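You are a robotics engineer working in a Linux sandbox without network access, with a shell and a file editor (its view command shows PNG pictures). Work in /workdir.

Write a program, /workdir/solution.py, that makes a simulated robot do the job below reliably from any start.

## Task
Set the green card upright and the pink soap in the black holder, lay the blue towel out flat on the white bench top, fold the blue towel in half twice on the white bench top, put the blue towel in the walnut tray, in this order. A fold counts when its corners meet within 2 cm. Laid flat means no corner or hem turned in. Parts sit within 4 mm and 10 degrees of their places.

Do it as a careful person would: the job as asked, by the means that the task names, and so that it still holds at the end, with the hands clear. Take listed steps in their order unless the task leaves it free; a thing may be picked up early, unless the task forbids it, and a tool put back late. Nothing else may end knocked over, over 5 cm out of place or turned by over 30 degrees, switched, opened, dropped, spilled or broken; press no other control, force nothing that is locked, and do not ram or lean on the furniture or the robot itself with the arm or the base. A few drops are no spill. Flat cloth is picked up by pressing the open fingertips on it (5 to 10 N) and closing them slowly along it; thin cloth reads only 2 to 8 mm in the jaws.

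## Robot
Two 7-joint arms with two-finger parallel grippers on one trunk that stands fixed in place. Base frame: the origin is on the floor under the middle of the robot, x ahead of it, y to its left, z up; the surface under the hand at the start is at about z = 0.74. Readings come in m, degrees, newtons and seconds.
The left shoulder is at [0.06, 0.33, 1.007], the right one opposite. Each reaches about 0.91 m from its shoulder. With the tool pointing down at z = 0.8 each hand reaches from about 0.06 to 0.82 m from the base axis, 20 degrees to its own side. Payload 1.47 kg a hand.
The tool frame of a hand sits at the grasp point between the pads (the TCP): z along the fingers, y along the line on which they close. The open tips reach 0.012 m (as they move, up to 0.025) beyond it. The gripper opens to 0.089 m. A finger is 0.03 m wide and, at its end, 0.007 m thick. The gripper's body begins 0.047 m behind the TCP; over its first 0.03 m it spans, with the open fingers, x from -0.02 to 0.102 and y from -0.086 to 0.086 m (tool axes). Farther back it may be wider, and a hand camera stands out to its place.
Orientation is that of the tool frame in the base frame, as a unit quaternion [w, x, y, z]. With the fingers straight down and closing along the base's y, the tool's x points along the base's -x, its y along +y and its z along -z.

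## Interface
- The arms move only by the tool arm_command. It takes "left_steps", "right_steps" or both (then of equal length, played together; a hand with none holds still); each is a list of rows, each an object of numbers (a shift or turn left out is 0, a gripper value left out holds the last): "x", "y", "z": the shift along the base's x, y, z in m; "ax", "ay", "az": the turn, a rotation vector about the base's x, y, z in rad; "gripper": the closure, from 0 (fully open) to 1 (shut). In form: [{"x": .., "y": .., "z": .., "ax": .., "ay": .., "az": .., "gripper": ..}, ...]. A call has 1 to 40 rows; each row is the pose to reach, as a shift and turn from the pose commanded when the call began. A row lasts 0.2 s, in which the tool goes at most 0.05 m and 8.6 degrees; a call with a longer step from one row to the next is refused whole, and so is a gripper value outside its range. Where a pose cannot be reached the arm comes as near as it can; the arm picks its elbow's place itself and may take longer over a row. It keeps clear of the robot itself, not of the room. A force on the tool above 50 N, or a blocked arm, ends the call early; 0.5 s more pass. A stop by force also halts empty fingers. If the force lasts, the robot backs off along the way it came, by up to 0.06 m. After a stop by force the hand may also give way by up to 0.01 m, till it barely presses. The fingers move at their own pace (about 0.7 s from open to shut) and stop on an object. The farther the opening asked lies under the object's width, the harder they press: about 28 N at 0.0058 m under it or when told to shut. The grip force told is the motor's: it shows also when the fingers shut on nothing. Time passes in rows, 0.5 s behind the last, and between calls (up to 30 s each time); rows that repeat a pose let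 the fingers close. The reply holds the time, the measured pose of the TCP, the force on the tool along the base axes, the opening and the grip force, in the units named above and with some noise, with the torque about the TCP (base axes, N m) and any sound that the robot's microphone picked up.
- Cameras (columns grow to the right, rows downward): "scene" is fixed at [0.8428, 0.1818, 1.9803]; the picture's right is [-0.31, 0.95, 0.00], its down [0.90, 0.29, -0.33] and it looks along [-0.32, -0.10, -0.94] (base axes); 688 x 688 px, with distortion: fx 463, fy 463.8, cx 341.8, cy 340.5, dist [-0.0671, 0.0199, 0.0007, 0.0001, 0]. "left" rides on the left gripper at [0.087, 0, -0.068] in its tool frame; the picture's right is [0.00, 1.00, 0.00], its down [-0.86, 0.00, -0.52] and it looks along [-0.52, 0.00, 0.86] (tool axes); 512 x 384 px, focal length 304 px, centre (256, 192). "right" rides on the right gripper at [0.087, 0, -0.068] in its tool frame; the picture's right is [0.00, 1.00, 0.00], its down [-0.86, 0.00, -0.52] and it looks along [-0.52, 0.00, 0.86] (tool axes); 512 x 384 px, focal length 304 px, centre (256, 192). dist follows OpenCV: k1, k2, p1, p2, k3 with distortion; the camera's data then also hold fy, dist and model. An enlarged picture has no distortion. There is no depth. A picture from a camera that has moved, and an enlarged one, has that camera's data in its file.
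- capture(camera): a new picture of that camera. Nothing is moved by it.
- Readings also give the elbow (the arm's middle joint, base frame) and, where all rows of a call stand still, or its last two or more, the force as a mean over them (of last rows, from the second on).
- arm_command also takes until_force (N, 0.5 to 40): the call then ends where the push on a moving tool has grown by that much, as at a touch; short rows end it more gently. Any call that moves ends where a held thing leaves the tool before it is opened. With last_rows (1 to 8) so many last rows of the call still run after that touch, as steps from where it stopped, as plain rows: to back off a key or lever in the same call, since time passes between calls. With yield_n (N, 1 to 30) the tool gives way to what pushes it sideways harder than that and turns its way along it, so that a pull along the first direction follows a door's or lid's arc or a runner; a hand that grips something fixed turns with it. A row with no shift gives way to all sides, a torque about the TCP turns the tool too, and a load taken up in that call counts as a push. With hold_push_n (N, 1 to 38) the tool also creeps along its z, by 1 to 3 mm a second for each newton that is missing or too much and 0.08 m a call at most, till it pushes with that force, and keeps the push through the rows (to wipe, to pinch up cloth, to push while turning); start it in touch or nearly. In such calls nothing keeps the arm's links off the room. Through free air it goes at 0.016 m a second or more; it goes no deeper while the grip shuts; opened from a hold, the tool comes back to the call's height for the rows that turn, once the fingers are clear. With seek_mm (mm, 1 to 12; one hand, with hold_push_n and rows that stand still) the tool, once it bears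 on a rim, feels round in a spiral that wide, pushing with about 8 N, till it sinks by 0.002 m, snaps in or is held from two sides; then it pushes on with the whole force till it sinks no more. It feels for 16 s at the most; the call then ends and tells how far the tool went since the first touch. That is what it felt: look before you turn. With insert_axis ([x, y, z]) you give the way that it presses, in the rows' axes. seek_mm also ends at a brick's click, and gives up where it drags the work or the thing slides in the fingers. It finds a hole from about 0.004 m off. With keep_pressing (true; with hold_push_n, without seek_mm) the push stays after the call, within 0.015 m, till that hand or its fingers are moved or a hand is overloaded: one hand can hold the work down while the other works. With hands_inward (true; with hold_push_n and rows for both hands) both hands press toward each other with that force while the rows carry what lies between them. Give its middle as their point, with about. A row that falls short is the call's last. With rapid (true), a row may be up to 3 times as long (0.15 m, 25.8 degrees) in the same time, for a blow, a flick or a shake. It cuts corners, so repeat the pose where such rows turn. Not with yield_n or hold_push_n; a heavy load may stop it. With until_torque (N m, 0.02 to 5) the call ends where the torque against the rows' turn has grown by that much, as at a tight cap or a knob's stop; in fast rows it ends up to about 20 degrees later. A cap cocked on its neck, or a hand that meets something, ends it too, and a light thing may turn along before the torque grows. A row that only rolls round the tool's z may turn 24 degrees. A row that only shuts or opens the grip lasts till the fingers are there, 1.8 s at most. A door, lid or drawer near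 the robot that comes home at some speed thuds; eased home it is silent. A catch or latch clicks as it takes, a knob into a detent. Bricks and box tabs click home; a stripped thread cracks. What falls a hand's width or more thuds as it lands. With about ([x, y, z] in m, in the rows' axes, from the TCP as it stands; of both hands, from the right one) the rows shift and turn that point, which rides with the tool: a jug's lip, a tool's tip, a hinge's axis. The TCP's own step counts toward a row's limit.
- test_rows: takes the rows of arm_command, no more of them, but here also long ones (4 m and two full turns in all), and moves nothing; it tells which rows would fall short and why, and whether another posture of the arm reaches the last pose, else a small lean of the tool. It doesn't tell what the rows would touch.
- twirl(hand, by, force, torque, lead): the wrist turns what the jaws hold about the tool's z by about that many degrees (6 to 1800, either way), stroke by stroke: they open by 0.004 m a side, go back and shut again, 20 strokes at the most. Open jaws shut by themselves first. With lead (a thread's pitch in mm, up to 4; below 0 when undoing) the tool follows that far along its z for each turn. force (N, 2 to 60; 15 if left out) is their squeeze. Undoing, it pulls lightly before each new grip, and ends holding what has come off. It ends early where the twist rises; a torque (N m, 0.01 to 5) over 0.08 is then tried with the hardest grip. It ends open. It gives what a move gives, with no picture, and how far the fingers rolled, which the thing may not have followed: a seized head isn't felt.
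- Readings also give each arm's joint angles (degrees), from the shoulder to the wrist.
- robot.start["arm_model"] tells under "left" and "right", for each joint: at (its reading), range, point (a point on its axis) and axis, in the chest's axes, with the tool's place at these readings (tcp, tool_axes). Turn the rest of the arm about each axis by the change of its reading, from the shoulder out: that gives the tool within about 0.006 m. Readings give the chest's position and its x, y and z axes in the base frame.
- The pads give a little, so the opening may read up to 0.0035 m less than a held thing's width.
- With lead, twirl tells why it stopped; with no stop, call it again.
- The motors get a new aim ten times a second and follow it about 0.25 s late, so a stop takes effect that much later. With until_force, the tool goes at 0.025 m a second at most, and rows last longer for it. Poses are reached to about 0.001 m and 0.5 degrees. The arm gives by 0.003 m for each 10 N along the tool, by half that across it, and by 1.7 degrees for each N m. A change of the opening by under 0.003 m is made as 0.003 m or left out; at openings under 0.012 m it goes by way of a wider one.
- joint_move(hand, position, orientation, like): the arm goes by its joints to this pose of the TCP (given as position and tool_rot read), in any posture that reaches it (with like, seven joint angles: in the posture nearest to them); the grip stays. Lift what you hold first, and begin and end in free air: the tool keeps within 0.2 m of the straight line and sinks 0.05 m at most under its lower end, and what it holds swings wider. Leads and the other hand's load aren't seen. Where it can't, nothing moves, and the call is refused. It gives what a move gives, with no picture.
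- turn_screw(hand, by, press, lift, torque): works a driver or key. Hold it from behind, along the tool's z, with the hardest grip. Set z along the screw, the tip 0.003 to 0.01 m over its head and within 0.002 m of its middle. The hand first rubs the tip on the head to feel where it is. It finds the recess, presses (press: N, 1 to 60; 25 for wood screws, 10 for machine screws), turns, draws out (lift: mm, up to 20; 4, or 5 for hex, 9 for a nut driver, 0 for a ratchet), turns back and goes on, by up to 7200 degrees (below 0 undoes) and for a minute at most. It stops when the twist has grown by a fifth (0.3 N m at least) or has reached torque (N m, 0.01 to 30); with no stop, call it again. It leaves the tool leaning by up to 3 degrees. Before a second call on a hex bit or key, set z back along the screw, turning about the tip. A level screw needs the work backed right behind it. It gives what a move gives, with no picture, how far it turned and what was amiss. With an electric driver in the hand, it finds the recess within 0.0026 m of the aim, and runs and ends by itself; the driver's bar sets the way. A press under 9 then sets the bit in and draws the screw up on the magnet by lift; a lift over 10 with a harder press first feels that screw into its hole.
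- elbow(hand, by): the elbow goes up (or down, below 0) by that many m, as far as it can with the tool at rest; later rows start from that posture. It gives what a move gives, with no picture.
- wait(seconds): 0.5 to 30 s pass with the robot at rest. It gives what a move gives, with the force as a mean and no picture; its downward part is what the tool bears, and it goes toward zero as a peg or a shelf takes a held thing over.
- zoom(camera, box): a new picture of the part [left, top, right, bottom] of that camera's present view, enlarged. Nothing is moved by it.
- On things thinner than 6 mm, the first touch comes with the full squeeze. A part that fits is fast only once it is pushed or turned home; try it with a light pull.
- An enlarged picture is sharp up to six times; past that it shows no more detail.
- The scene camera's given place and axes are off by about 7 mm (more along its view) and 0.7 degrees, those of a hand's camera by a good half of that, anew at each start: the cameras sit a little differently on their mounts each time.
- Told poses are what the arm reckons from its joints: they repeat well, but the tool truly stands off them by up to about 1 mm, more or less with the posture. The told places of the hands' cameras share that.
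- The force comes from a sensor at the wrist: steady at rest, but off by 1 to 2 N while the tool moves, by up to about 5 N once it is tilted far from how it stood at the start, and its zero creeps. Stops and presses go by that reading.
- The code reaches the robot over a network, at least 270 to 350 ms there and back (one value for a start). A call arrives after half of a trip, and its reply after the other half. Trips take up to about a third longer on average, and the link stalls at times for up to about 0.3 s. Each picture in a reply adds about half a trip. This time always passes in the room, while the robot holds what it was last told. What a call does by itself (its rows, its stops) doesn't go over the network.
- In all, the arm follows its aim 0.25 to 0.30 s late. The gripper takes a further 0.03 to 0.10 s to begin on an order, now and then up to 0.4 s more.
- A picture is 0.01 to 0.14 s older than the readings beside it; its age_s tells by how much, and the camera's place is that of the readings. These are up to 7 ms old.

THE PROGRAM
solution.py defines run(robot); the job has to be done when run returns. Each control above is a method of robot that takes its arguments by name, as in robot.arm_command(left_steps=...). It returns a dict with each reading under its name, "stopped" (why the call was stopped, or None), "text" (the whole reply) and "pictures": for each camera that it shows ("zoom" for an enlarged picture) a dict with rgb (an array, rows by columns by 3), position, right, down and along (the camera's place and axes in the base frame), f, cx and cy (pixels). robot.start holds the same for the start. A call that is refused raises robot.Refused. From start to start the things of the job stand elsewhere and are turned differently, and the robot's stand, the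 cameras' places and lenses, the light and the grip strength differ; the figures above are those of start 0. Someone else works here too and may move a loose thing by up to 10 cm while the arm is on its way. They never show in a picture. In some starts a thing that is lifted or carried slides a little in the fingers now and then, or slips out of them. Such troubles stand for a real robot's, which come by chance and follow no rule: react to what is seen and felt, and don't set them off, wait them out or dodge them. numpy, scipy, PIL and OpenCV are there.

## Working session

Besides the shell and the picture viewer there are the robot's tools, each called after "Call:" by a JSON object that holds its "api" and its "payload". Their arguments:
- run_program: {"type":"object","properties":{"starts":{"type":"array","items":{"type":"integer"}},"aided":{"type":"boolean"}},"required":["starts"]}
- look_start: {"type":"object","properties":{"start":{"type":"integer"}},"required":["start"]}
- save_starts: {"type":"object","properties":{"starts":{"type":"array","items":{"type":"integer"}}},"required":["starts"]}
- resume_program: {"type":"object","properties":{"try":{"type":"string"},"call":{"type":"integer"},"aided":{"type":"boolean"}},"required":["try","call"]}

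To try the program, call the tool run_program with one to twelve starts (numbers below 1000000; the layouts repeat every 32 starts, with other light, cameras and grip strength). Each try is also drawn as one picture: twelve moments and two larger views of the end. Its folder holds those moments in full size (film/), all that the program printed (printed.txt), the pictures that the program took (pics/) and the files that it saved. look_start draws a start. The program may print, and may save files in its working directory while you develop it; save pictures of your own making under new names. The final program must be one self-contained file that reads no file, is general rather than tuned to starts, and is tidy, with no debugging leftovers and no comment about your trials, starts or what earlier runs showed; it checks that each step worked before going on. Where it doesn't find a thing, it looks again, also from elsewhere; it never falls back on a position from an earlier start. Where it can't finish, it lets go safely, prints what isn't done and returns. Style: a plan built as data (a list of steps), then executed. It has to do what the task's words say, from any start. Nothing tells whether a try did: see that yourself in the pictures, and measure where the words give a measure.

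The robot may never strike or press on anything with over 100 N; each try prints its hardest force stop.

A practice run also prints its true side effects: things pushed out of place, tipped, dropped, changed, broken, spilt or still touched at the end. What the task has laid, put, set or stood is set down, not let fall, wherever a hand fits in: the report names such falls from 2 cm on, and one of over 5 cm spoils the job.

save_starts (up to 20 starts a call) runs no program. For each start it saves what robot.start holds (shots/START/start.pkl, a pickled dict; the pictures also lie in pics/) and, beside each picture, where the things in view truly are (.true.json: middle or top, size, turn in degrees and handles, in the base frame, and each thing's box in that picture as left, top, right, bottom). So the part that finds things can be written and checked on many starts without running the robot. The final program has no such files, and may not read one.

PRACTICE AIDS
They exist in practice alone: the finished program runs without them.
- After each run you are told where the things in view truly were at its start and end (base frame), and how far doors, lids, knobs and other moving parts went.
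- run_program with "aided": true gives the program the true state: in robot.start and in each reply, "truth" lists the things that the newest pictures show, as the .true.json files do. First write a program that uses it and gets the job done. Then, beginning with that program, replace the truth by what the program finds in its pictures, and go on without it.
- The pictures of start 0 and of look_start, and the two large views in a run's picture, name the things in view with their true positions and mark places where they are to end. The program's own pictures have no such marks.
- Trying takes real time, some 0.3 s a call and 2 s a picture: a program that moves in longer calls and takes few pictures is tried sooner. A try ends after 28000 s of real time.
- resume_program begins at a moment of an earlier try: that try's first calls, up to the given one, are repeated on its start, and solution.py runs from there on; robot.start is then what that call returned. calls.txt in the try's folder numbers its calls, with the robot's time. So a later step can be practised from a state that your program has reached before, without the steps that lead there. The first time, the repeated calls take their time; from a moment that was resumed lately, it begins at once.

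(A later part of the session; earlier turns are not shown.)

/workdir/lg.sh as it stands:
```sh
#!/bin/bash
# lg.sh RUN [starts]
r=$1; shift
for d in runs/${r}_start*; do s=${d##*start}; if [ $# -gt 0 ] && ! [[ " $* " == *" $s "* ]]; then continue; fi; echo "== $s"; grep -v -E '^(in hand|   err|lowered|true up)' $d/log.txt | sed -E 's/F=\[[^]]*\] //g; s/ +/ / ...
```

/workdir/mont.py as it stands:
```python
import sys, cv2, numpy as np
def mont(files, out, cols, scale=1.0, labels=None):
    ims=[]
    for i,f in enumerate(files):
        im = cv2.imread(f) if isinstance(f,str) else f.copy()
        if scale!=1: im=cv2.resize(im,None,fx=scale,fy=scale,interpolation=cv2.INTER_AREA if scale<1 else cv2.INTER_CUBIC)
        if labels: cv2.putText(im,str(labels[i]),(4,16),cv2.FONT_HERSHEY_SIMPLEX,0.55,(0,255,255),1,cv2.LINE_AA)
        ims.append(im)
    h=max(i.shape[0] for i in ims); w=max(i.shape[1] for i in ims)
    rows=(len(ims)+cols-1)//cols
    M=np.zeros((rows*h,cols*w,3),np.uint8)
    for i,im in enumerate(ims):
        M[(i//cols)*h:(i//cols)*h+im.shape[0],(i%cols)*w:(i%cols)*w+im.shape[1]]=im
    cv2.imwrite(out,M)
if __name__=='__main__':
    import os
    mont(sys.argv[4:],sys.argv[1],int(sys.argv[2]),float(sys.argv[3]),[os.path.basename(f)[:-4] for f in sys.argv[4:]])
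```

```bash
cd /workdir; cat src/h_cloth.py src/i_flat.py
```

```text
# ---------------------------------------------------------------- handling cloth

SIDE = {"left": 1, "right": -1}


class Room:
    """The free part of the bench."""

    def __init__(self, station):
        self.bench = station.bench
        self.shoulders = {h: chain.shoulder[:2] for h, chain in station.rig.chain.items()}
        self.grid = grid = Grid(self.bench.low - 0.4, self.bench.high + 0.3, 0.004)
        cells = np.insert(grid.places(np.ones(grid.shape, bool)), 2, TOP, axis=1)
        taken = KDTree(np.vstack([station.clutter, (9, 9)])).query(cells[:, :2], distance_upper_bound=0.02)[0] < 0.01
        for shape, extra in ((HOLDER, 0.006), (TRAY, 0.0)):
            taken |= np.all(np.abs(station.where(shape).inward(cells)[:, :2]) < shape.size[:2] / 2 + extra, axis=1)
        taken = ndimage.binary_fill_holes(taken.reshape(grid.shape))
        self.space = (ndimage.distance_transform_edt(~taken) - ndimage.distance_transform_edt(taken)) * grid.cell

    def apart(self, places):
        """How far the arms, seen from above, keep from each other with the hands at these places."""
        gaps = []
        for hand in HANDS:
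            arm, point = places[hand] - self.shoulders[hand], places[other(hand)] - self.shoulders[hand]
            share = np.clip(np.sum(arm * point, 1) / np.sum(arm * arm, 1), 0.0, 1.0)
            crossed = (SIDE[hand] * (arm[:, 0] * point[:, 1] - arm[:, 1] * point[:, 0]) > 0) & (share < 1)
            gaps.append(np.linalg.norm(point - share[:, None] * arm, axis=1) * np.where(crossed, -1, 1))
        return np.min(gaps, axis=0)

    def site(self, length, width, reaches, pairs=(), overhang=0.0, yaws=range(-45, 46, 5), taper=1.0):
        """The best place for a rectangle of cloth, whose back end may overhang and taper, after its cost.

        Each of `reaches` is a hand, a point of the rectangle and how far from the shoulder that may lie at most;
        each of `pairs` gives points at which the two hands have to be at once."""
        patch = np.array(list(product(np.linspace(-0.5, 0.5, 15), np.linspace(-0.5, 0.5, 9)))) * [length, width]
        patch[:, 1] *= np.minimum(taper + 1.4 * (patch[:, 0] / length + 0.5), 1.0)
        centres = self.bench.low + np.array(list(product(np.arange(0.08, 0.42, 0.01), np.arange(0.3, 1.05, 0.01))))
        centres = centres[self.grid.read(self.space, centres) > min(0.1, 0.5 * self.grid.read(self.space, centres).max())]
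        options = []
        for yaw in yaws:
            axes = turn(UP * math.radians(yaw))[:2, :2]
            points = centres[:, None] + patch @ axes.T
            space = self.grid.read(self.space, points).min(1)
            margin = self.bench.margin(points[:, patch[:, 0] >= overhang - length / 2]).min(1)
            cost = (100 * np.maximum(0.008 - space, 0) + 400 * np.maximum(-0.01 - space, 0) + 3 * np.maximum(0.06 - space, 0)
                    + 100 * np.maximum(0.015 - margin, 0) + 3 * np.maximum(0.05 - margin, 0)
                    + 0.002 * abs(wrap(yaw, 180)) + 4 * np.maximum(0.29 - points[..., 0].min(1), 0))
            for hand, point, limit in reaches:
                reach = np.linalg.norm(centres + axes @ point - self.shoulders[hand], axis=1)
                cost += 2 * np.maximum(reach - limit + 0.1, 0) + 25 * np.maximum(reach - limit, 0)
            for pair in pairs:
                cost += 15 * np.maximum(0.2 - self.apart({h: centres + axes @ point for h, point in pair.items()}), 0)
            options.append((cost.min(), yaw, centres[cost.argmin()]))
        cost, yaw, centre = min(options, key=lambda option: option[0])
        return cost, Frame.level(at_height(centre, TOP), yaw)


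class Pinch:
    """Where and how cloth is taken. The fingers close across `hem`, which points from the grip along the held edge.

    The hand shifts by `sweep` while they close, so that one finger can stand still."""

    def __init__(self, place, hem, opening=0.05, force=8.0, tilt=(0.0, 0.0), height=0.008, sweep=(0.0, 0.0)):
        self.place, self.hem, self.tilt, self.sweep = (np.array(v, float) for v in (place, hem, tilt, sweep))
        self.opening, self.force, self.height = opening, force, height

    @classmethod
    def at(cls, corner, along):
        """Across the one of a corner's hems that runs nearest to `along`."""
        hem, side = sorted(corner.edges, key=lambda edge: -edge @ along)
        return cls(corner.tip + 0.019 * hem + 0.021 * side, hem)


class Cloth:
    """Sees, pinches, carries and lays the towel."""

    def __init__(self, station):
        self.station, self.rig, self.eyes = station, station.rig, station.eyes
        self.holding = station.pinching
        self.centre, self.yaw = None, 0.0

    def park(self, but=(), back=0.0):
        self.station.park([h for h in HANDS if h not in self.holding and h not in but], back)

    def look(self, z=TOP + 0.005):
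        """The towel's silhouette in the scene camera, with the free hands out of the way."""
        self.park()
        for _ in range(3):
            if self.centre is None:
                self.centre = self.find()
            view = self.eyes.look("scene", self.station.level_points(self.centre - 0.27, self.centre + 0.27, 2))
            outline = Outline(view, self.centre, 0.36, z)
            dev_outline(self, view, outline)  # DEV
            if outline.area < 0.008:
                self.centre = None
                continue
            self.centre = (outline.border.min(0) + outline.border.max(0)) / 2
            if view.inside(view.project(np.insert(outline.border, 2, TOP, axis=1)), 3).mean() > 0.97:
                break
        if self.centre is None:
            raise Trouble("the blue towel is not to be seen")
        self.station.heap = outline.points[::9]
        return outline

    def sheet(self, z):
        """The silhouette of the flat or folded towel, and its corners."""
        outline = self.look(z)
        corners = outline.sheet(self.yaw)
        self.yaw = wrap(angle_of(corners[2].tip + corners[3].tip - corners[0].tip - corners[1].tip), 180)
        return outline, corners

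    def find(self):
        bench = self.station.bench
        for back in (0.0, 0.1):
            self.park(back=back)
            outline = Outline(self.eyes.look("scene"), (bench.low + bench.high) / 2, 0.72)
            if outline.area > 0.008:
                return outline.points.mean(0)
        raise Trouble("the blue towel is not to be seen")

    def pose_for(self, hand, pinch, facing):
        """The open fingertips just over the cloth, both equally high unless the pinch has a tilt."""
        pose = Pose(at_height(pinch.place, TOP + pinch.height), angle_of(pinch.hem) + facing, pinch.tilt, pinch.opening)
        pose = self.rig.leaning(hand, pose, pinch.hem)
        return pose.but(UP * 0.012 * abs(pose.axes[2, 0]), opening=pinch.opening)

    def passable(self, hand, pose):
        """The pose, leaning as the arm needs it and raised over what stands on the bench."""
        obstacles = self.station.obstacles()
        for lift in np.arange(0.0, 0.06, 0.004):
            raised = self.rig.leaning(hand, pose.but(UP * lift))
            if raised.clearance(obstacles, 0.05) > 0.008:
                break
        if lift: log('  raised', hand, lift)  # DEV
        return raised

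    def effort(self, hand, pose):
        roll = abs(self.rig.roll(hand, pose))
        return (roll / 180 + 0.3 * max(roll - 160, 0) + 10 * (roll > 172) + (np.linalg.norm(pose.lean) / 14) ** 2
                + 2000 * self.rig.chain[hand].overreach(pose.position, pose.lean))

    def approach(self, hand, pinch):
        """The better way round for the hand at a pinch, after its cost; above 10 it is not to be had."""
        options, obstacles = [], self.station.obstacles()
        for facing in (180, 0):
            pose = self.pose_for(hand, pinch, facing)
            cost = (self.effort(hand, pose) + (facing == 0) + 1500 * max(0.008 - pose.clearance(obstacles, pinch.opening), 0)
                    + 500 * max(0.022 - self.station.bench.margin(pinch.place), 0))
            if other(hand) in self.holding:
                cost += 250 * max(0.05 - min(self.rig.gap({hand: pose.but(UP * z)}) for z in (0.0, 0.11)), 0)
            options.append((cost, facing))
        return min(options)

    def close_look(self, hand, corner, z=TOP + 0.005, within=0.035):
        """A corner as the hand's camera shows it, or None where it is not near its expected place."""
        view = self.eyes.look(hand, self.station.level_points(corner.tip - within - 0.04, corner.tip + within + 0.04, 2))
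        outline = Outline(view, corner.tip, within + 0.065, z)
        near = [c for c in outline.corners if np.linalg.norm(c.tip - corner.tip) < within and c.inward @ corner.inward > 0.85]
        dev_corner(self, hand, view, outline, corner, near)  # DEV
        return near[0] if near else None

    def hover(self, pinches, facings):
        self.park(but=pinches)
        self.rig.travel({h: self.pose_for(h, p, facings[h]).but(z=TOP + 0.1, opening=p.opening) for h, p in pinches.items()})

    def take_corners(self, corners, hems):
        """Hovers over corners, looks at them closely and pinches each across a hem. Returns them as last seen."""
        pinches = {h: Pinch.at(corner, hems[h]) for h, corner in corners.items()}
        facings = {h: self.approach(h, pinch)[1] for h, pinch in pinches.items()}
        self.hover(pinches, facings)
        closer = {h: self.close_look(h, corner) for h, corner in corners.items()}
        if not all(closer.values()):
            raise Trouble("a corner of the towel is not where it was")
        self.pinch({h: Pinch.at(corner, hems[h]) for h, corner in closer.items()}, facings)
        return closer

    def pinch(self, pinches, facings, feel=False):
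        """Lowers the open fingertips, presses them on the cloth and closes them slowly."""
        poses = {h: self.pose_for(h, pinch, facings[h]) for h, pinch in pinches.items()}
        above = {h: self.rig.leaning(h, pose.but(z=TOP + 0.06, opening=pose.opening)) for h, pose in poses.items()}
        self.rig.go({h: [above[h]] + [poses[h]] * (not feel) for h in poses}, 0.12)
        if feel:
            self.rig.move({h: [pose] for h, pose in poses.items()}, 0.025, until_force=3)
        shares = np.r_[np.zeros(4), np.linspace(0, 1, 10 if any(p.sweep.any() for p in pinches.values()) else 4)[1:]]
        rows = {h: [self.rig.pose(h).but(at_height(p.sweep * min(1.1 * share, 1), 0.0), opening=p.opening * (1 - share))
                    for share in shares] for h, p in pinches.items()}
        self.holding.update(facings)
        self.rig.play(rows, hold_push_n=max(p.force for p in pinches.values()))
        show(self.rig, 'pinched lean %s' % [round(np.linalg.norm(p.lean)) for p in poses.values()])  # DEV
        self.check_grips()

    def empty_hands(self):
        return [h for h in self.holding if self.rig.opening(h) < 0.0018]

    def check_grips(self):
        if self.empty_hands():
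            raise Trouble("the fingers hold no cloth")

    def let_go(self, hands, opening=0.05):
        rows = {h: [self.rig.pose(h).but(opening=opening)] * 2 for h in hands}
        for hand in rows:
            self.holding.pop(hand, None)
        if rows:
            self.rig.play(rows)
            self.rig.rise(rows, TOP + 0.14)

    def put_down(self):
        """Lowers whatever cloth is held onto free bench and lets go of it."""
        self.let_go(self.empty_hands())
        try:
            if self.holding and (self.edge()[0][2] > TOP + 0.05 or self.station.bench.margin(self.edge()[0]) < 0.02):
                self.park()
                site = Room(self.station).site(0.34, 0.3, [(h, (0.1, SIDE[h] * 0.1), 0.7) for h in self.holding])[1]
                self.raise_grips()
                self.centre = site.origin[:2]
                self.carry(site, [(-0.05, 0.35), (0.1, 0.035)], 0.2 * (len(self.holding) - 1))
        finally:
            self.let_go(self.holding)

    def edge(self):
        """The middle, direction and span of what the hands hold."""
        places = [self.rig.position(h) for h in HANDS if h in self.holding]
        line = places[0] - places[-1]
        return np.mean(places, 0), wrap(angle_of(line) - 90), np.linalg.norm(line[:2])

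    def path(self, stops, twist=0.0):
        """The holding hands' poses through these stops: each a middle, a direction and a span of the held edge."""
        middle, yaw, span = self.edge()
        last, line = np.r_[middle, yaw if len(self.holding) == 2 else stops[0][1], span], []
        for index, (middle, yaw, span) in enumerate(stops):
            stop = np.r_[middle, yaw, span]
            count = math.ceil(max(np.linalg.norm((stop - last)[:3]) / 0.085, abs(stop[3] - last[3]) / 20, 1))
            line += [(last + share * (stop - last), (1 - share) * (index == 0)) for share in np.linspace(0, 1, count + 1)[1:]]
            last = stop
        paths = {}
        for hand, facing in self.holding.items():
            places = [stop[:3] + at_height(SIDE[hand] * stop[4] / 2 * across(direction(stop[3])), 0.0) for stop, _ in line]
            azimuths = np.array([self.rig.chain[hand].azimuth(place) for place in places])
            rolls = np.array([stop[3] for stop, _ in line]) - 90 * SIDE[hand] + facing + twist - azimuths
            rolls = np.unwrap(np.r_[self.rig.roll(hand, self.rig.pose(hand)), rolls], period=360)
            rolls = np.clip(rolls[1:] + (rolls[0] - rolls[1]) * np.array([lag for _, lag in line]), -160, 160)
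            paths[hand] = [self.passable(hand, Pose(*pose)) for pose in zip(places, azimuths + rolls)]
        return paths

    def carry(self, site, stops, span=0.0, twist=0.0):
        """Takes the held edge along a site's middle line, through stops given by their place along it and height."""
        self.rig.go(self.path([(site.outward((x, 0.0, z)), wrap(site.yaw, 180), span) for x, z in stops], twist), 0.22)
        self.check_grips()

    def raise_grips(self, z=TOP + 0.11):
        self.rig.go({h: [self.rig.leaning(h, self.rig.pose(h).but(z=max(z, self.rig.position(h)[2])))] for h in self.holding}, 0.15)
        self.check_grips()

    def stretch(self, limit):
        """Draws the hands apart till the cloth is taut. Returns the span."""
        middle, yaw, _ = self.edge()
        stopped = self.rig.move(self.path([(middle, yaw, limit)]), 0.025, until_force=2)
        show(self.rig, f'stretched {self.edge()[2]:.3f}')  # DEV
        self.check_grips()
        return self.edge()[2] if stopped else limit


# ---------------------------------------------------------------- laying the towel out

class Spreader:
    """Lays the towel out flat: it finds its way to the two corners of a short hem, lifts them and draws the rest out."""

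    def __init__(self, cloth):
        self.cloth, self.rig, self.station = cloth, cloth.rig, cloth.station
        self.twists = cycle((0, 70, -70, 180))
        self.doubts, self.failed = {}, []
        self.room = self.site = None

    def choose_site(self):
        self.room = Room(self.station)
        reaches = [(h, (end * (LENGTH / 2 - 0.04), SIDE[h] * 0.13), limit) for h in HANDS for end, limit in ((1, 0.82), (-1, 0.72))]
        cost, self.site = self.room.site(LENGTH, WIDTH, reaches)
        log('  flat site', round(cost, 2), self.site.origin[:2].round(2), round(self.site.yaw))  # DEV

    def trail_site(self, anchor):
        """Where one hand can draw the towel out behind it so that the other gets at its corners, after the cost."""
        free = other(anchor)
        reaches = [(anchor, (0.21, 0.0), 0.68), (anchor, (-0.25, 0.0), 0.8), (free, (0.2, 0.0), 0.76), (free, (0.02, 0.0), 0.72)]
        pairs = [{anchor: (-0.25, 0.0), free: point} for point in ((0.02, 0.06), (0.02, -0.06), (0.2, 0.0))]
        return self.room.site(0.52, 0.24, reaches, pairs, 0.09, range(-180, 180, 10), taper=0.4)

    def wide_site(self, span):
        """Where the hands can lay a long edge: the hand that keeps hold, the way they go, their span, the site."""
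        options = []
        for anchor, way, width in product(HANDS, (-1, 1), {min(span - 0.01, limit) for limit in (0.27, 0.34, 0.42)}):
            corner = (-0.12 * way, SIDE[anchor] * (width / 2 if span < 0.44 else width / 4))
            reaches = [(h, (0.14 * x, SIDE[h] * width / 2), 0.77) for h in HANDS for x in (-1, 1)] + [(other(anchor), corner, 0.74)]
            pair = {anchor: (0.14 * way, SIDE[anchor] * width / 2), other(anchor): corner}
            cost, site = self.room.site(0.31, width + 0.04, reaches, [pair], yaws=range(-50, 51, 10))
            options.append((cost + 4 * (span - width) + 0.5 * max(self.doubts[anchor] - 1.5, 0), anchor, way, width, site))
        log('  wide site', [round(float(x), 2) if not isinstance(x, (str, Frame)) else x for x in min(options, key=lambda option: option[0])[:4]])  # DEV
        return min(options, key=lambda option: option[0])[1:]

    def cost(self, hand, corner, along):
        tried = sum(np.linalg.norm(place - corner.tip) < 0.012 for place in self.failed)
        return self.cloth.approach(hand, Pinch.at(corner, along))[0] + corner.doubt + 3 * tried

    def take(self, corners, hems):
        self.failed += [corner.tip for corner in corners.values()]
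        self.doubts.update({h: corner.doubt for h, corner in corners.items()})
        self.doubts.update({h: corner.doubt for h, corner in self.cloth.take_corners(corners, hems).items()})
        self.cloth.raise_grips()
        self.failed.clear()

    def take_hem(self, outline):
        """Takes two free corners that a whole short hem joins, if there are such."""
        options = []
        for left, right in product([c for c in outline.corners if c.doubt < 2.5], repeat=2):
            line = right.tip - left.tip
            along = unit(line)
            if 0.25 < np.linalg.norm(line) < 0.315 and min((left.edges @ along).max(), (right.edges @ -along).max()) > 0.94:
                cost = self.cost("left", left, along) + self.cost("right", right, -along) + 5 * (1 + along[1])
                options.append((cost, {"left": left, "right": right}, {"left": along, "right": -along}))
        cost, corners, hems = min(options, key=lambda option: option[0], default=(99, None, None))
        if cost < 16:
            self.take(corners, hems)
        return cost < 16

    def take_first(self, outline):
        """Takes a free corner, if there is one."""
        trails = {h: self.trail_site(h)[0] for h in HANDS}
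        options = [(self.cost(h, c, hem) + 2 * (trails[h] - min(trails.values())), h, c, hem)
                   for h in HANDS for c in outline.corners for hem in c.edges]
        cost, hand, corner, hem = min(options, key=lambda option: option[0], default=(99, None, None, None))
        if cost < 10:
            self.take({hand: corner}, {hand: hem})
        return cost < 10

    def take_second(self):
        """Takes another corner with the free hand, best one that a short hem joins to the held one."""
        anchor, = self.cloth.holding
        hand, held, options = other(anchor), self.rig.position(anchor)[:2], []
        for corner in self.cloth.look().corners:
            span = np.linalg.norm(held - corner.tip)
            for hem in corner.edges if span > 0.16 and corner.doubt < 5 else []:
                joined = hem @ unit(held - corner.tip) > 0.85
                options.append((self.cost(hand, corner, hem) + corner.doubt + 2 * (not joined) + 4 * (span > 0.31), corner, hem))
        cost, corner, hem = min(options, key=lambda option: option[0], default=(99, None, None))
        log('  second', round(cost, 1), np.round([o[0] for o in options], 1))  # DEV
        if cost < 17:
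            self.take({hand: corner}, {hand: hem})

    def haul(self, outline):
        """Draws the heap to where both hands get at it, and so also changes its shape."""
        goal = self.room.site(0.34, 0.3, [(h, (0.1, 0.0), 0.68) for h in HANDS])[1].origin[:2]
        depth = ndimage.distance_transform_edt(outline.mask) * outline.grid.cell
        places = outline.grid.places((depth > 0.025) & (depth < 0.035))
        middle = outline.points.mean(0)
        way = goal - middle if np.linalg.norm(goal - middle) > 0.05 else direction(np.random.uniform(0, 360)) * 0.08
        pinches = [Pinch(places[np.argmax(places @ way)], direction(angle), 0.06) for angle in (0, 45, 90, 135)]
        _, facing, hand, pinch = min([(*self.cloth.approach(h, p), h, p) for h in HANDS for p in pinches], key=lambda o: o[0])
        self.cloth.hover({hand: pinch}, {hand: facing})
        self.cloth.pinch({hand: pinch}, {hand: facing}, feel=True)
        pose = self.rig.pose(hand).but(lean=(0.0, 0.0))
        self.rig.go({hand: [self.rig.leaning(hand, pose.but(at_height(way * share, 0.0), z=TOP + z))
                            for share, z in ((0.1, 0.07), (0.9, 0.07), (1.0, 0.03))]}, 0.15)
        self.cloth.let_go([hand])

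    def trail(self):
        """Lets the towel hang from one corner and draws it out over the bench."""
        anchor, = self.cloth.holding
        site = self.trail_site(anchor)[1]
        self.cloth.park()
        self.cloth.raise_grips()
        self.cloth.carry(site, [(0.21, 0.55), (0.2, 0.5), (-0.2, 0.08), (-0.25, 0.04)], twist=next(self.twists) * -SIDE[anchor])
        self.cloth.centre = site.origin[:2]

    def hang(self):
        """Lifts the two held corners and finds out how far apart they are."""
        start = max(-0.29, 0.2 - self.site.origin[0])
        self.cloth.carry(self.site, [(-0.1, 0.3), (start, 0.46)], float(np.clip(self.cloth.edge()[2] - 0.02, 0.2, 0.36)))
        return self.cloth.stretch(0.5)

    def lay_wide(self, span):
        """Lays a long hem or a diagonal down, so that the other corners show, and keeps one end of it."""
        anchor, way, width, site = self.wide_site(span)
        self.cloth.carry(site, [(-0.14 * way, 0.37), (-0.14 * way, 0.3), (0.09 * way, 0.06), (0.14 * way, 0.022)], width)
        self.cloth.centre = site.origin[:2]
        self.cloth.let_go([other(anchor)])

    def draw_out(self, span):
        """Draws the towel, held by a short hem, away from the robot onto the bench; its lower hem meets the top trailing."""
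        start, end = self.site.inward(self.cloth.edge()[0])[0], LENGTH / 2 - 0.04
        stops = [(start + 0.01, 0.43), (start + 0.12, 0.395), (start + 0.2, 0.33), (end - 0.05, 0.06), (end, 0.02)]
        self.cloth.carry(self.site, stops, span - 0.006)
        self.cloth.let_go(HANDS)
        self.cloth.centre, self.cloth.yaw = self.site.origin[:2], wrap(self.site.yaw, 180)

    def advance(self):
        """One move towards a flat towel, by what the hands hold. Returns whether it ended with the towel drawn out."""
        if not self.cloth.holding:
            outline = self.cloth.look()
            if not self.take_hem(outline) and not self.take_first(outline):
                self.haul(outline)
        elif len(self.cloth.holding) == 1:
            self.trail()
            self.take_second()
        else:
            span = self.hang()
            if 0.22 < span < 0.285:
                self.draw_out(span)
                return True
            self.lay_wide(span)
            self.take_second()
        return False

    def lies_flat(self):
        outline, corners = self.cloth.sheet(TOP + 0.005)
        tips = np.array([corner.tip for corner in corners])
        spans = np.linalg.norm(tips[[0, 1, 2, 3, 0, 1]] - tips[[1, 2, 3, 0, 2, 3]], axis=1)
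        full = np.array([WIDTH, LENGTH] * 2 + [math.hypot(WIDTH, LENGTH)] * 2)
        scale = np.clip(np.median(spans / full), 0.985, 1.015)
        filled = outline.area / cv2.contourArea(tips.astype(np.float32))
        log('  flat?', ((spans / scale - full) * 1000).round(), round(scale, 3), round(filled, 3))  # DEV
        dev_measure(self, tips)  # DEV
        return np.all(np.abs(spans / scale - full) < 0.013) and 0.96 < filled < 1.04

    def spread(self):
        self.choose_site()
        for _ in range(8):
            try:
                if self.advance():
                    return
            except Trouble as trouble:
                show(self.rig, f'trouble {trouble}')  # DEV
                self.cloth.let_go(self.cloth.empty_hands())
        raise Trouble("no short hem of the towel could be taken")
```

```bash
cd /workdir; cat src/a_base.py src/b_rig.py src/e_outline.py
```

```text
import math
from copy import copy
from functools import cached_property, partial
from itertools import cycle, product, takewhile
from typing import Callable, NamedTuple

import cv2
import numpy as np
from scipy import ndimage, optimize
from scipy.spatial import KDTree, distance_matrix
from scipy.spatial.transform import Rotation

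HANDS = ("left", "right")
UP = np.array([0.0, 0.0, 1.0])
MAX_OPENING = 0.089
TIPS = 0.025
TOP = 0.74


# ---------------------------------------------------------------- geometry

def other(hand):
    return HANDS[1 - HANDS.index(hand)]


def unit(v):
    v = np.asarray(v, float)
    return v / max(np.linalg.norm(v), 1e-12)


def wrap(angle, period=360.0):
    return (angle + period / 2) % period - period / 2


def direction(angle):
    return np.array([math.cos(math.radians(angle)), math.sin(math.radians(angle))])


def angle_of(v):
    return math.degrees(math.atan2(v[1], v[0]))


def across(v):
    return np.array([-v[1], v[0]])


def at_height(xy, z):
    return np.array([xy[0], xy[1], z], float)


def turn(vector):
    return cv2.Rodrigues(np.asarray(vector, float))[0]


def turn_vector(matrix):
    return Rotation.from_matrix(matrix).as_rotvec()


def tool_axes(heading, lean=(0.0, 0.0)):
    """Fingers down with the camera side towards `heading`, then the tips swung along `lean` (degrees)."""
    x = at_height(direction(heading), 0.0)
    upright = np.column_stack([x, np.cross(-UP, x), -UP])
    return turn(np.radians([lean[1], -lean[0], 0.0])) @ upright


def tip_reach(opening):
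    """How far the fingertips stand beyond the tool point."""
    return TIPS - 0.013 * (opening / MAX_OPENING) ** 2


def box_corners(box):
    return np.array(list(product(*np.transpose(box))))


class Frame:
    """A place with three axes."""

    def __init__(self, origin, axes):
        self.origin, self.axes = np.array(origin, float), np.array(axes, float)

    @classmethod
    def level(cls, origin, yaw):
        return cls(origin, turn(UP * math.radians(yaw)))

    @property
    def yaw(self):
        return angle_of(self.axes[:, 0])

    @property
    def tilt(self):
        return math.degrees(math.acos(min(1.0, abs(self.axes[2, 2]))))

    def outward(self, points):
        return np.asarray(points, float) @ self.axes.T + self.origin

    def inward(self, points):
        return (np.asarray(points, float) - self.origin) @ self.axes

    def inverse(self):
        return Frame(self.inward(np.zeros(3)), self.axes.T)

    def __matmul__(self, other):
        return Frame(self.outward(other.origin), self.axes @ other.axes)


class Chain:
    """Kinematics of one arm."""

    def __init__(self, model, chest, chest_axes):
        frame = np.array(chest_axes, float).T
        self.zero = np.radians(model["at"])
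        self.limits = np.radians(model["range"])
        self.points = np.array(model["point"]) @ frame.T + chest
        self.axes = np.array([unit(frame @ a) for a in model["axis"]])
        self.tcp = frame @ model["tcp"] + chest
        self.tool = Rotation.from_matrix(frame @ np.array(model["tool_axes"]).T).as_matrix()
        self.shoulder = self.points[0]
        self.spin = np.sign(self.axes[0][2])

    def forward(self, q):
        rot, shift = np.eye(3), np.zeros(3)
        points, axes = np.empty((7, 3)), np.empty((7, 3))
        for i in range(7):
            points[i], axes[i] = rot @ self.points[i] + shift, rot @ self.axes[i]
            step = turn(axes[i] * (q[i] - self.zero[i]))
            rot, shift = step @ rot, step @ (shift - points[i]) + points[i]
        return rot @ self.tcp + shift, rot @ self.tool, points, axes

    def azimuth(self, position):
        return angle_of(np.asarray(position)[:2] - self.shoulder[:2])

    def overreach(self, tips, leans):
        """By how much the arm is too short for fingertips at a place, with each of these leans of the fingers."""
        leans = np.radians(leans)
        size = np.linalg.norm(leans, axis=-1, keepdims=True)
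        offset = tips - self.shoulder
        along = np.concatenate([leans * np.sinc(size / np.pi), -np.cos(size)], -1) @ offset
        return np.maximum(np.hypot(along - 0.272, np.sqrt(offset @ offset - along ** 2) - 0.076) - 0.625, 0.0)

    def solve(self, position, axes, seed=None):
        """Elbow-up joint angles for a pose, or None."""
        if seed is None:
            azimuth = self.azimuth(position)
            roll = self.spin * wrap(azimuth - angle_of(axes[:, 0]))
            seed = np.radians([self.spin * azimuth, 20.0, 0.0, 100.0, 0.0, 80.0, roll])
        q = np.array(seed, float)
        for _ in range(40):
            tcp, tool, points, joint_axes = self.forward(q)
            error = np.r_[position - tcp, 0.3 * cv2.Rodrigues(axes @ tool.T)[0].ravel(), -0.02 * q[2]]
            if np.linalg.norm(error[:6]) < 3e-4 and abs(q[2]) < 0.02:
                return q
            jacobian = np.vstack([np.cross(joint_axes, tcp - points).T, 0.3 * joint_axes.T, 0.02 * np.eye(7)[2]])
            step = np.linalg.solve(jacobian.T @ jacobian + 1e-5 * np.eye(7), jacobian.T @ error)
            q = np.clip(q + step * min(1.0, 0.4 / np.abs(step).max()), self.limits[:, 0] + 0.05, self.limits[:, 1] - 0.05)
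            q[3] = max(q[3], math.radians(32.0))
        return None


# ---------------------------------------------------------------- the robot

class Trouble(Exception):
    """A step did not go as planned."""


class Pose:
    """A hand's place: where its shut fingertips are, the heading of its camera side, the fingers' lean, the opening."""

    BALLS = np.array([(0.0, 0.0, 0.0, 0.03), (0.0, -0.03, -0.05, 0.03), (0.0, 0.03, -0.05, 0.03), (0.085, 0.0, -0.07, 0.03),
                      (0.0, 0.0, -0.1, 0.05), (0.0, 0.0, -0.17, 0.055), (0.0, 0.0, -0.24, 0.06)])

    def __init__(self, position, heading, lean=(0.0, 0.0), opening=None):
        self.position = np.array(position, float)
        self.heading = float(heading)
        self.lean = np.array(lean, float)
        self.opening = opening

    @classmethod
    def of(cls, tool):
        fingers = tool.axes[:, 2]
        lean = unit(fingers[:2]) * math.degrees(math.atan2(np.linalg.norm(fingers[:2]), -fingers[2]))
        upright = turn(np.radians([-lean[1], lean[0], 0.0])) @ tool.axes
        return cls(tool.origin + TIPS * fingers, angle_of(upright[:, 0]), lean)

    @cached_property
    def axes(self):
        return tool_axes(self.heading, self.lean)

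    @property
    def tcp(self):
        return self.position - TIPS * self.axes[:, 2]

    @property
    def tool(self):
        return Frame(self.tcp, self.axes)

    def but(self, shift=(0.0, 0.0, 0.0), z=None, **changes):
        fields = dict(position=self.position, heading=self.heading, lean=self.lean, opening=None)
        fields.update(changes)
        pose = Pose(**fields)
        pose.position += shift
        if z is not None:
            pose.position[2] = z
        return pose

    def clearance(self, points, opening):
        """The least distance from the hand, with its camera, to these points."""
        if not len(points):
            return 1.0
        local, half = self.tool.inward(points), opening / 2
        local[:, 1] = np.abs(local[:, 1])
        parts = np.array([[(-0.016, 0.0, -0.03), (0.016, half + 0.012, tip_reach(opening))],
                          [(-0.02, 0.0, -0.2), (0.02, half + 0.042, -0.022)],
                          [(-0.04, 0.0, -0.2), (0.105, 0.045, -0.047)]])
        outside = np.maximum(parts[:, :1] - local, local - parts[:, 1:])
        return float((np.linalg.norm(np.maximum(outside, 0), axis=2) + np.minimum(outside.max(2), 0)).min())


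class Rig:
    """The robot's calls, with its newest readings."""

    def __init__(self, robot):
        self.robot = robot
        self.state = dict(robot.start)
        chest = np.array(self.state["chest position"], float)
        self.chain = {h: Chain(robot.start["arm_model"][h], chest, self.state["chest axes"]) for h in HANDS}

    def call(self, control, **arguments):
        reply = getattr(self.robot, control)(**arguments)
        self.state.update(reply)
        return reply

    def tool(self, hand):
        w, x, y, z = self.state[hand + "_tool_rot"]
        return Frame(self.state[hand + "_position"], Rotation.from_quat([x, y, z, w]).as_matrix())

    def pose(self, hand):
        return Pose.of(self.tool(hand))

    def position(self, hand):
        return self.pose(hand).position

    def opening(self, hand):
        return self.state[hand + "_opening"]

    def force(self, hand):
        return np.array(self.state[hand + "_ft_force"], float)

    def joints(self, hand):
        return np.array(self.state[hand + "_joint angles"], float)

    def solids(self, hand):
        """Sets of points whose hulls hold the arm's links, the hand and its camera."""
        joints, tool = self.chain[hand].forward(np.radians(self.joints(hand)))[2], self.tool(hand)
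        ball = 0.068 * np.array([unit(way) for way in product((-1, 0, 1), repeat=3)])
        line = [joints[0], joints[3], joints[4], joints[5], joints[6], tool.outward(UP * -0.14)]
        links = [np.vstack([a + ball, b + ball]) for a, b in zip(line, line[1:])]
        parts = [[(-0.02, -0.03, -0.05), (0.02, 0.03, TIPS)], [(-0.04, -0.065, -0.14), (0.04, 0.065, -0.03)],
                 [(0.0, -0.025, -0.1), (0.115, 0.025, -0.045)]]
        return links + [tool.outward(box_corners(part)) for part in parts]

    def roll(self, hand, pose):
        """The wrist's turn away from its middle."""
        return wrap(pose.heading - self.chain[hand].azimuth(pose.position))

    def leaning(self, hand, pose, line=None):
        """The pose with the fingers swung outward, along `line` if given, as far as the arm needs to reach it."""
        outward = unit((pose.position - self.chain[hand].shoulder)[:2])
        way = outward if line is None else line * np.copysign(1.0, line @ outward)
        leans = pose.lean + np.arange(0.0, 56.0)[:, None] * way
        return pose.but(lean=leans[np.argmin(self.chain[hand].overreach(pose.position, leans))], opening=pose.opening)

    def gap(self, poses, forearms=True):
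        """The room between the arms, with these hands at these poses and any other where it is."""
        balls = []
        for hand, chain in self.chain.items():
            pose = poses.get(hand) or self.pose(hand)
            balls.append(np.column_stack([pose.tool.outward(Pose.BALLS[:, :3]), Pose.BALLS[:, 3]]))
            joints = chain.solve(pose.tcp, pose.axes) if forearms else None
            if joints is not None:
                elbow, wrist = chain.forward(joints)[2][[3, 5]]
                balls[-1] = np.vstack([balls[-1], np.insert(np.linspace(elbow, wrist, 8), 3, 0.06, axis=1)])
        return (distance_matrix(balls[0][:, :3], balls[1][:, :3]) - balls[0][:, 3:] - balls[1][:, 3]).min()

    def between(self, hand, a, b, share):
        """The pose part way from a to b, with the wrist turning the way that its range allows."""
        chain = self.chain[hand]
        sweep = wrap(chain.azimuth(b.position) - chain.azimuth(a.position)) + self.roll(hand, b) - self.roll(hand, a)
        return Pose(a.position + share * (b.position - a.position), a.heading + share * sweep,
                    a.lean + share * (b.lean - a.lean), b.opening)

    def sample(self, paths, speed):
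        """Poses one row apart along the hands' paths."""
        last = {h: self.pose(h) for h in paths}
        rows = {h: [] for h in paths}
        for leg in range(max(len(p) for p in paths.values())):
            goals = {h: p[min(leg, len(p) - 1)] for h, p in paths.items()}
            count = 1
            for h, goal in goals.items():
                half = self.between(h, last[h], goal, 0.5)
                spin = 2 * math.hypot(half.heading - last[h].heading, np.linalg.norm(half.lean - last[h].lean))
                shift = np.linalg.norm(goal.position - last[h].position) + TIPS * math.radians(spin) * 0.5
                count = max(count, math.ceil(shift / min(0.2 * speed, 0.045)), math.ceil(spin / 7.5))
            for h, goal in goals.items():
                rows[h] += [self.between(h, last[h], goal, (i + 1) / count) for i in range(count)]
            last = goals
        return rows

    @staticmethod
    def row(pose, tool):
        values = np.r_[pose.tcp - tool.origin, turn_vector(pose.axes @ tool.axes.T)]
        row = dict(zip(("x", "y", "z", "ax", "ay", "az"), values.tolist()))
        if pose.opening is not None:
            row["gripper"] = float(np.clip(1.0 - pose.opening / MAX_OPENING, 0.0, 1.0))
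        return row

    def miss(self, hand, pose):
        """How far the hand is from a pose, in rows."""
        tool = self.tool(hand)
        spin = np.degrees(np.linalg.norm(turn_vector(pose.axes @ tool.axes.T)))
        return max(np.linalg.norm(pose.tcp - tool.origin) / 0.05, spin / 8.6)

    def play(self, rows, **options):
        """Sends poses as rows, in as few calls as may be. Returns why the arms stopped, or None."""
        rows = {h: list(poses) for h, poses in rows.items()}
        while all(rows.values()):
            gap = max(self.miss(h, poses[0]) for h, poses in rows.items())
            if gap > 1.8:
                return "an arm fell short"
            steps = {}
            for h, poses in rows.items():
                if gap > 0.98:
                    poses.insert(0, self.between(h, self.pose(h), poses[0], 0.5))
                tool = self.tool(h)
                near = takewhile(lambda p: np.linalg.norm(turn_vector(p.axes @ tool.axes.T)) < 2.8, poses[:40])
                steps[h] = [self.row(pose, tool) for pose in near]
            count = min(len(s) for s in steps.values())
            reply = self.call("arm_command", **{h + "_steps": s[:count] for h, s in steps.items()}, **options)
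            if reply["stopped"]:
                return reply["stopped"]
            rows = {h: poses[count:] for h, poses in rows.items()}
        return None

    def move(self, paths, speed=0.235, **options):
        rows = self.sample(paths, speed)
        room = min(self.gap(dict(zip(rows, poses)), False) for poses in zip(*rows.values()))
        if room < min(0.005, self.gap({}, False) - 0.002):
            return "the hands would meet"
        return self.play(rows, **options)

    def go(self, paths, speed=0.235):
        """A move that has to arrive."""
        stopped = self.move(paths, speed)
        if stopped or any(self.miss(h, path[-1]) > 0.4 for h, path in paths.items()):
            raise Trouble(stopped or "an arm fell short")

    def route(self, hand, goal, height):
        """Up to a safe height, over, and down to the goal."""
        start, goal = self.pose(hand), self.leaning(hand, goal)
        if np.linalg.norm((goal.position - start.position)[:2]) < 0.012 and abs(wrap(goal.heading - start.heading)) < 6:
            return [goal] * 3
        return [self.leaning(hand, start.but(z=max(height, start.position[2]))),
                self.leaning(hand, goal.but(z=max(height, goal.position[2]), opening=goal.opening)), goal]

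    def travel(self, goals, height=TOP + 0.13):
        self.go({h: self.route(h, goal, height) for h, goal in goals.items()})

    def grip(self, openings):
        self.play({h: [self.pose(h).but(opening=opening)] for h, opening in openings.items()})

    def rise(self, hands, z, speed=0.18):
        low = [h for h in hands if self.position(h)[2] < z - 0.005]
        if low:
            self.play(self.sample({h: [self.leaning(h, self.pose(h).but(z=z))] for h in low}, speed))

    def unwind(self, hand, pose):
        """Goes to a pose by the joints, ending with the elbow up."""
        self.rise([hand], TOP + 0.18)
        if self.position(hand)[2] < TOP + 0.14:
            raise Trouble(f"the {hand} hand cannot rise")
        joints = self.chain[hand].solve(pose.tcp, pose.axes)
        x, y, z, w = Rotation.from_matrix(pose.axes).as_quat().tolist()
        try:
            self.call("joint_move", hand=hand, position=pose.tcp.tolist(), orientation=[w, x, y, z],
                      like=np.degrees(joints).tolist())
        except self.robot.Refused:
            self.move({hand: [pose]})


# ---------------------------------------------------------------- the towel's silhouette

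LENGTH, WIDTH = 0.44, 0.295


class Corner:
    """A corner of a silhouette, with the straight edges that leave it."""

    def __init__(self, tip, edges, lengths=(0.1, 0.1), blunt=0.0):
        self.tip, self.edges = np.array(tip, float), np.array(edges, float)
        self.lengths, self.blunt, self.covered = np.array(lengths), blunt, 0.0
        self.inward = unit(self.edges.sum(0))
        self.angle = math.degrees(math.acos(np.clip(self.edges[0] @ self.edges[1], -1.0, 1.0)))

    def moved(self, shift):
        return Corner(self.tip + shift, self.edges)

    @property
    def doubt(self):
        """Near 0 for a free corner of the cloth itself; above 2 for what is more likely made by a fold."""
        return (((self.angle - 90) / 11) ** 2 + (max(self.blunt - 0.002, 0) / 0.002) ** 2
                + np.sum(np.maximum(0.045 - self.lengths, 0) / 0.012) + self.covered)


class Outline:
    """The silhouette of the blue cloth, seen from above."""

    STEP = 0.002

    def __init__(self, view, centre, half, z=TOP + 0.005):
        self.grid = grid = Grid(np.asarray(centre)[:2] - half, np.asarray(centre)[:2] + half, max(0.001, half / 280))
        blue, seen = grid.from_above(view, z, blueness(view))
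        self.seen = seen & (grid.from_above(view, z, view.clear)[0] > 0)
        self.light = np.log(grid.from_above(view, z, view.colour[..., 2])[0] + 1.0)
        labels, count = ndimage.label(ndimage.binary_opening((cv2.GaussianBlur(blue, (0, 0), 0.7) > 0.5) & seen))
        sizes = np.bincount(labels.ravel(), minlength=2)[1:]
        self.mask = ndimage.binary_fill_holes(labels == np.argmax(sizes) + 1)
        self.area = self.mask.sum() * grid.cell ** 2
        self.points = grid.places(self.mask)[::7]
        self.border = self.trace() if self.area > 4e-4 else np.zeros((0, 2))

    def trace(self):
        contour = max(cv2.findContours(self.mask.astype(np.uint8), cv2.RETR_EXTERNAL, cv2.CHAIN_APPROX_NONE)[0], key=len)
        line = self.grid.place(contour[::1 if cv2.contourArea(contour, True) > 0 else -1, 0])
        line = ndimage.gaussian_filter1d(line, 1.0, axis=0, mode="wrap")
        run = np.r_[0.0, np.cumsum(np.linalg.norm(np.diff(line, axis=0), axis=1))]
        return np.column_stack([np.interp(np.arange(0.0, run[-1], self.STEP), run, part) for part in line.T])

    @cached_property
    def known(self):
        """Which points of the border are the cloth's edge, and not that of something in front."""
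        clear = ndimage.binary_erosion(self.seen, iterations=4).astype(np.float32)
        return self.grid.read(clear, self.border, order=0) > 0.5

    def edge(self, index, sense):
        """The straight stretch of border that leaves a point: a point on it, its direction and its length."""
        order = (index + sense * np.arange(2, min(250, len(self.border) // 2))) % len(self.border)
        points, count = self.border[order], 5
        while count < len(points) and self.known[order[count]]:
            chord = points[count] - points[0]
            if np.abs((points[:count] - points[0]) @ across(unit(chord))).max() > 0.0008 + 0.03 * np.linalg.norm(chord):
                break
            count += 1
        near = points[:min(max(count - 2, 4), 22)]
        way = np.linalg.svd(near - near.mean(0))[2][0]
        return near.mean(0), way * np.sign(way @ (near[-1] - near[0])), (count + 1) * self.STEP

    def sheet(self, yaw):
        """The silhouette's four extreme corners, near left, near right, far right and far left as seen along `yaw`."""
        way = direction(yaw + wrap(cv2.minAreaRect(self.border.astype(np.float32))[2] - yaw, 90))
        tips = [self.border[np.argmax(self.border @ (x * way + y * across(way)))] for x, y in ((-1, 1), (-1, -1), (1, -1), (1, 1))]
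        return [Corner(tip, (unit(tips[i - 3] - tip), unit(tips[i - 1] - tip))) for i, tip in enumerate(tips)]

    @cached_property
    def corners(self):
        """The outward corners, the likeliest to be the cloth's own first."""
        if len(self.border) < 40:
            return []
        before, after = self.border - np.roll(self.border, 5, 0), np.roll(self.border, -5, 0) - self.border
        bend = np.degrees(np.arctan2(before[:, 0] * after[:, 1] - before[:, 1] * after[:, 0], np.sum(before * after, 1)))
        steep = ndimage.gaussian_gradient_magnitude(self.light, 0.0015 / self.grid.cell) * 0.001 / self.grid.cell
        inner = ndimage.binary_erosion(self.mask, iterations=round(0.006 / self.grid.cell))
        places, steep = self.grid.places(inner), steep[inner]
        found = []
        for index in np.flatnonzero((bend > 40) & (bend == ndimage.maximum_filter1d(bend, 11, mode="wrap"))):
            if not self.known[(index + np.arange(-5, 6)) % len(bend)].all():
                continue
            (a, first, reach), (b, second, other_reach) = self.edge(index, 1), self.edge(index, -1)
            if abs(first @ second) > 0.87:
                continue
            tip = a + first * np.linalg.solve(np.column_stack([first, -second]), b - a)[0]
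            corner = Corner(tip, (first, second), (reach, other_reach), np.linalg.norm(self.border - tip, axis=1).min())
            near = np.linalg.norm(places - tip, axis=1) < 0.048
            corner.covered = min(3.0, 30 * np.mean(steep[near] > 0.03)) if near.any() else 3.0
            found.append(corner)
        return sorted(found, key=lambda corner: corner.doubt)
```

```bash
cd /workdir; sed -n 1,60p runs/087_start57/log.txt | cut -c1-220; ls runs/087_start57/pics | grep png | sed -n 1,30p | tr '\n' ' '; cat sheet.py ex.sh
```

```text
resumed /workdir/runs/048_start57/ck_92.pkl
[212 rt2] CK 92 STEP 4 fold the blue towel in half
[212 rt5] look 94 area 0.99 open 0.99 | 0.0 #2 d2 | 0.0 #1 d7 | 0.2 #0 d6 | 0.3 #3 d2
  close 96 left doubt 0.1 moved [-2.  9.] #0 d1.1
  close 97 right doubt 0.0 moved [-6.  2.] #1 d1.4
[227.8 rt43] pinched lean [0, 0]  l: p=[0.349 0.153 0.743] F=[ 0.6 -1.1  8. ] o=0.0082 r: p=[ 0.347 -0.105  0.743] F=[1.3 0.5 8.1] o=0.0082
  close 102 left doubt 0.1 moved [-1. 12.] #3 d2.8
  close 103 right doubt 0.0 moved [ 3. -3.] #2 d2.2
[239.3 rt85] over lean [[-0.0, 0.0], [0.0, 0.0]]  l: p=[0.582 0.157 0.758] F=[-0.3 -0.3  0.6] o=0.0062 r: p=[ 0.589 -0.104  0.757] F=[-0.1  0.2  0.1] o=0.0066
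  survey {'tray': [568, -334], 'soap': [456, 341], 'card': [451, 394], 'lder': [454, 365]}
[251 rt106] look 113 area 0.51 open 0.52 | 0.3 #2 d214 | 1.6 #0 d217
  sides [295.7 212.3 300.3 214. ] filled 1.042 yaw 1 [0.516 0.017]
[251 rt106] TRUE top-base L,R [[-6, 8], [6, 13]] z [11, 13, 3, 3] open 0.52
[251 rt107] CK 114 STEP 5 fold the blue towel in half again
[251 rt108] look 115 area 0.51 open 0.52 | 0.1 #2 d213 | 0.8 #0 d216 | 5.9 #2 d4
  second fold (np.float64(6.473182121667689), ('left', 'right'), 0, {'left': 180, 'right': 180})
  close 118 left doubt 0.0 moved [-6.  3.] #2 d219.0
  close 119 right doubt 5.0 moved [-1.  0.] #2 d0.6
[274.2 rt147] pinched lean [14, 14]  l: p=[ 0.435 -0.088  0.745] F=[ 0.2 -1.7  7.8] o=0.0109 r: p=[ 0.603 -0.088  0.745] F=[-0.9 -2.1  7.8] o=0.0082
  close 123 left doubt 2.7 moved [-5.  4.] #0 d219.8
  close 124 right doubt 5.9 moved [-0.  5.] #0 d1.4
[280.3 rt170] over lean [[1.0, -0.0], [2.0, 2.0]]  l: p=[0.441 0.116 0.801] F=[-0.1  0.1  0.4] o=0.0109 r: p=[0.611 0.114 0.8  ] F=[0.  0.  0.5] o=0.0066
  survey {'tray': [568, -334], 'soap': [456, 341], 'card': [451, 394], 'lder': [454, 365]}
[294 rt190] look 135 area 0.26 open 0.27 | 0.3 #2 d257 | 0.3 #2 d136
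  sides [139.1 216.6 141.2 225.3] filled 1.103 yaw -1 [0.519 0.091]
[294 rt190] TRUE layers [[0, 0], [-6, 8], [5, -1], [2, -16]] z [3, 10, 13, 21] # [3, 0, 1, 2] SPREAD 25.3 open 0.27 top 0.775
FAILED fold the blue towel in half again
[294 rt193] look 137 area 0.27 open 0.27 | 0.0 #2 d135 | 0.6 #2 d257
  sides [139.1 216.7 144.4 225.8] filled 1.099 yaw -1 [0.519 0.092]
[294 rt193] TRUE layers [[0, 0], [-6, 8], [5, -1], [2, -16]] z [3, 10, 13, 21] # [3, 0, 1, 2] SPREAD 25.3 open 0.27 top 0.775
[294 rt196] look 139 area 0.27 open 0.27 | 0.0 #2 d135 | 0.7 #2 d257
  flat? [-152. -219. -149. -211. -261. -264.] 0.985 1.101
[294 rt196] TRUE layers [[0, 0], [-6, 8], [5, -1], [2, -16]] z [3, 10, 13, 21] # [3, 0, 1, 2] SPREAD 25.3 open 0.27 top 0.775
[294 rt197] CK 140 STEP 3 lay the blue towel out flat
  flat site 0.03 [0.57 0.02] 0
[294 rt199] look 141 area 0.27 open 0.27 | 0.1 #2 d134 | 0.5 #2 d257
  close 143 right doubt 3.0 moved [-4.  3.] #2 d131.8
[311.2 rt218] pinched lean [0]  l: p=[0.3  0.52 1.  ] F=[0.3 0.  0.8] o=0.0402 r: p=[0.61  0.046 0.752] F=[1.  1.6 8.3] o=0.0148
[323 rt259] look 149 area 0.18 open 0.25 | 0.6 #3 d129
  second 3.9 [3.9 4. ]
  close 151 left doubt 2.2 moved [-5. -4.] #3 d124.2
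[335.9 rt303] pinched lean [2]  l: p=[ 0.679 -0.015  0.746] F=[ 1.7 -1.5  8.3] o=0.0125 r: p=[ 0.765 -0.185  0.78 ] F=[0.1 0.3 0.2] o=0.0094
[344.4 rt334] stretched 0.226 stopped in row 5 (right hand): the force on the tool changed by as muc l: p=[0.277 0.128 1.2  ] F=[-0.3 -0.8  0.4] o=0.0121 r: p=[ 0.275 -0.098  1.201] F=[ 0.4  0.8 -0.4] o=0.0094
  survey {'tray': [568, -334], 'soap': [456, 341], 'card': [450, 394], 'lder': [454, 365]}
[359 rt361] look 163 area 0.22 open 0.23 | 3.0 #0 d30 | 4.9 #3 d204 | 5.8 #2 d59
  flat? [ -39. -289.  -53. -390. -245. -295.] 0.985 1.311
[359 rt361] TRUE top-base L,R [[-17, 25], [-38, -18]] z [17, 3, 3, 27] open 0.23
FAILED lay the blue towel out flat
[359 rt362] CK 164 STEP 3 lay the blue towel out flat
  flat site 0.03 [0.57 0.02] 0
[359 rt363] look 165 area 0.22 open 0.23 | 3.0 #0 d30 | 3.9 #2 d59
  close 167 left doubt 3.1 moved [-4.  7.] #0 d30.5
[375.6 rt378] pinched lean [0]  l: p=[ 0.617 -0.041  0.748] F=[ 1.3 -0.3  8.1] o=0.0086 r: p=[ 0.299 -0.52   1.001] F=[ 0.1 -0.5 -0.2] o=0.0398
[387 rt403] look 173 area 0.27 open 0.3 | 3.5 #3 d6
  second 9.2 [9.8 9.2]
  close 175 right doubt 2.6 moved [-2.  5.] #3 d1.1
[397.6 rt429] pinched lean [0]  l: p=[0.35  0.291 0.781] F=[-0.1 -1.2  1.5] o=0.0066 r: p=[0.451 0.069 0.745] F=[-0.7  0.2  8.5] o=0.0062
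[409.4 rt461] stretched 0.362 stopped in row 16 (left hand): the force on the tool changed by as muc l: p=[0.276 0.197 1.2  ] F=[-0.5 -1.9  0.6] o=0.0062 r: p=[ 0.275 -0.165  1.2  ] F=[ 0.   1.6 -0.2] o=0.0047
  wide site [1.16, 'right', 1.0, 0.27]
[425 rt501] look 185 area 0.27 open 0.3 | 4.5 #1 d25
1001_zoom.png 1012_zoom.png 1014_zoom.png 1018_zoom.png 1021_zoom.png 1023_zoom.png 1033_zoom.png 1035_zoom.png 1045_zoom.png 1046_zoom.png 1047_zoom.png 119_zoom.png 120_scene.png 121_zoom.png 123_zoom.png 124_zoom.png 130_zoom.png 131_zoom.png 136_zoom.png 137_zoom.png 140_zoom.png 141_zoom.png 142_zoom.png 143_zoom.png 145_zoom.png 148_zoom.png 149_zoom.png 154_zoom.png 155_zoom.png 159_zoom.png import sys,glob
from mont import *
pat=sys.argv[1:]; fs=[]
H=int(pat.pop(0)); cols=int(pat.pop(0))
for p in pat: fs+=[f for f in sorted(glob.glob(p)) if '/000_' not in f]
ims=[cv2.imread(f) for f in fs]
ims=[cv2.resize(i,(int(i.shape[1]*H/i.shape[0]),H),interpolation=cv2.INTER_AREA) for i in ims]
mont(ims,'v/a.png',cols,1,[f.split('/')[1].split('start')[-1]+':'+f.split('/')[-1][:-4] for f in fs])
#!/bin/bash
# ex.sh FIRST LAST NPICS HEIGHT COLS
cd /workdir; fs=""
for r in $(seq -f %03g $1 $2); do W=${W:-200} ./lg.sh $r | grep -v -E 'look|resumed|second fold|== |TEXT|^variant'; for d in runs/${r}_start*; do fs="$fs $(ls $d/pics/*.png | tail -$3)"; done; done
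python3 sheet.py ${4:-300} ${5:-4} $fs; date
```

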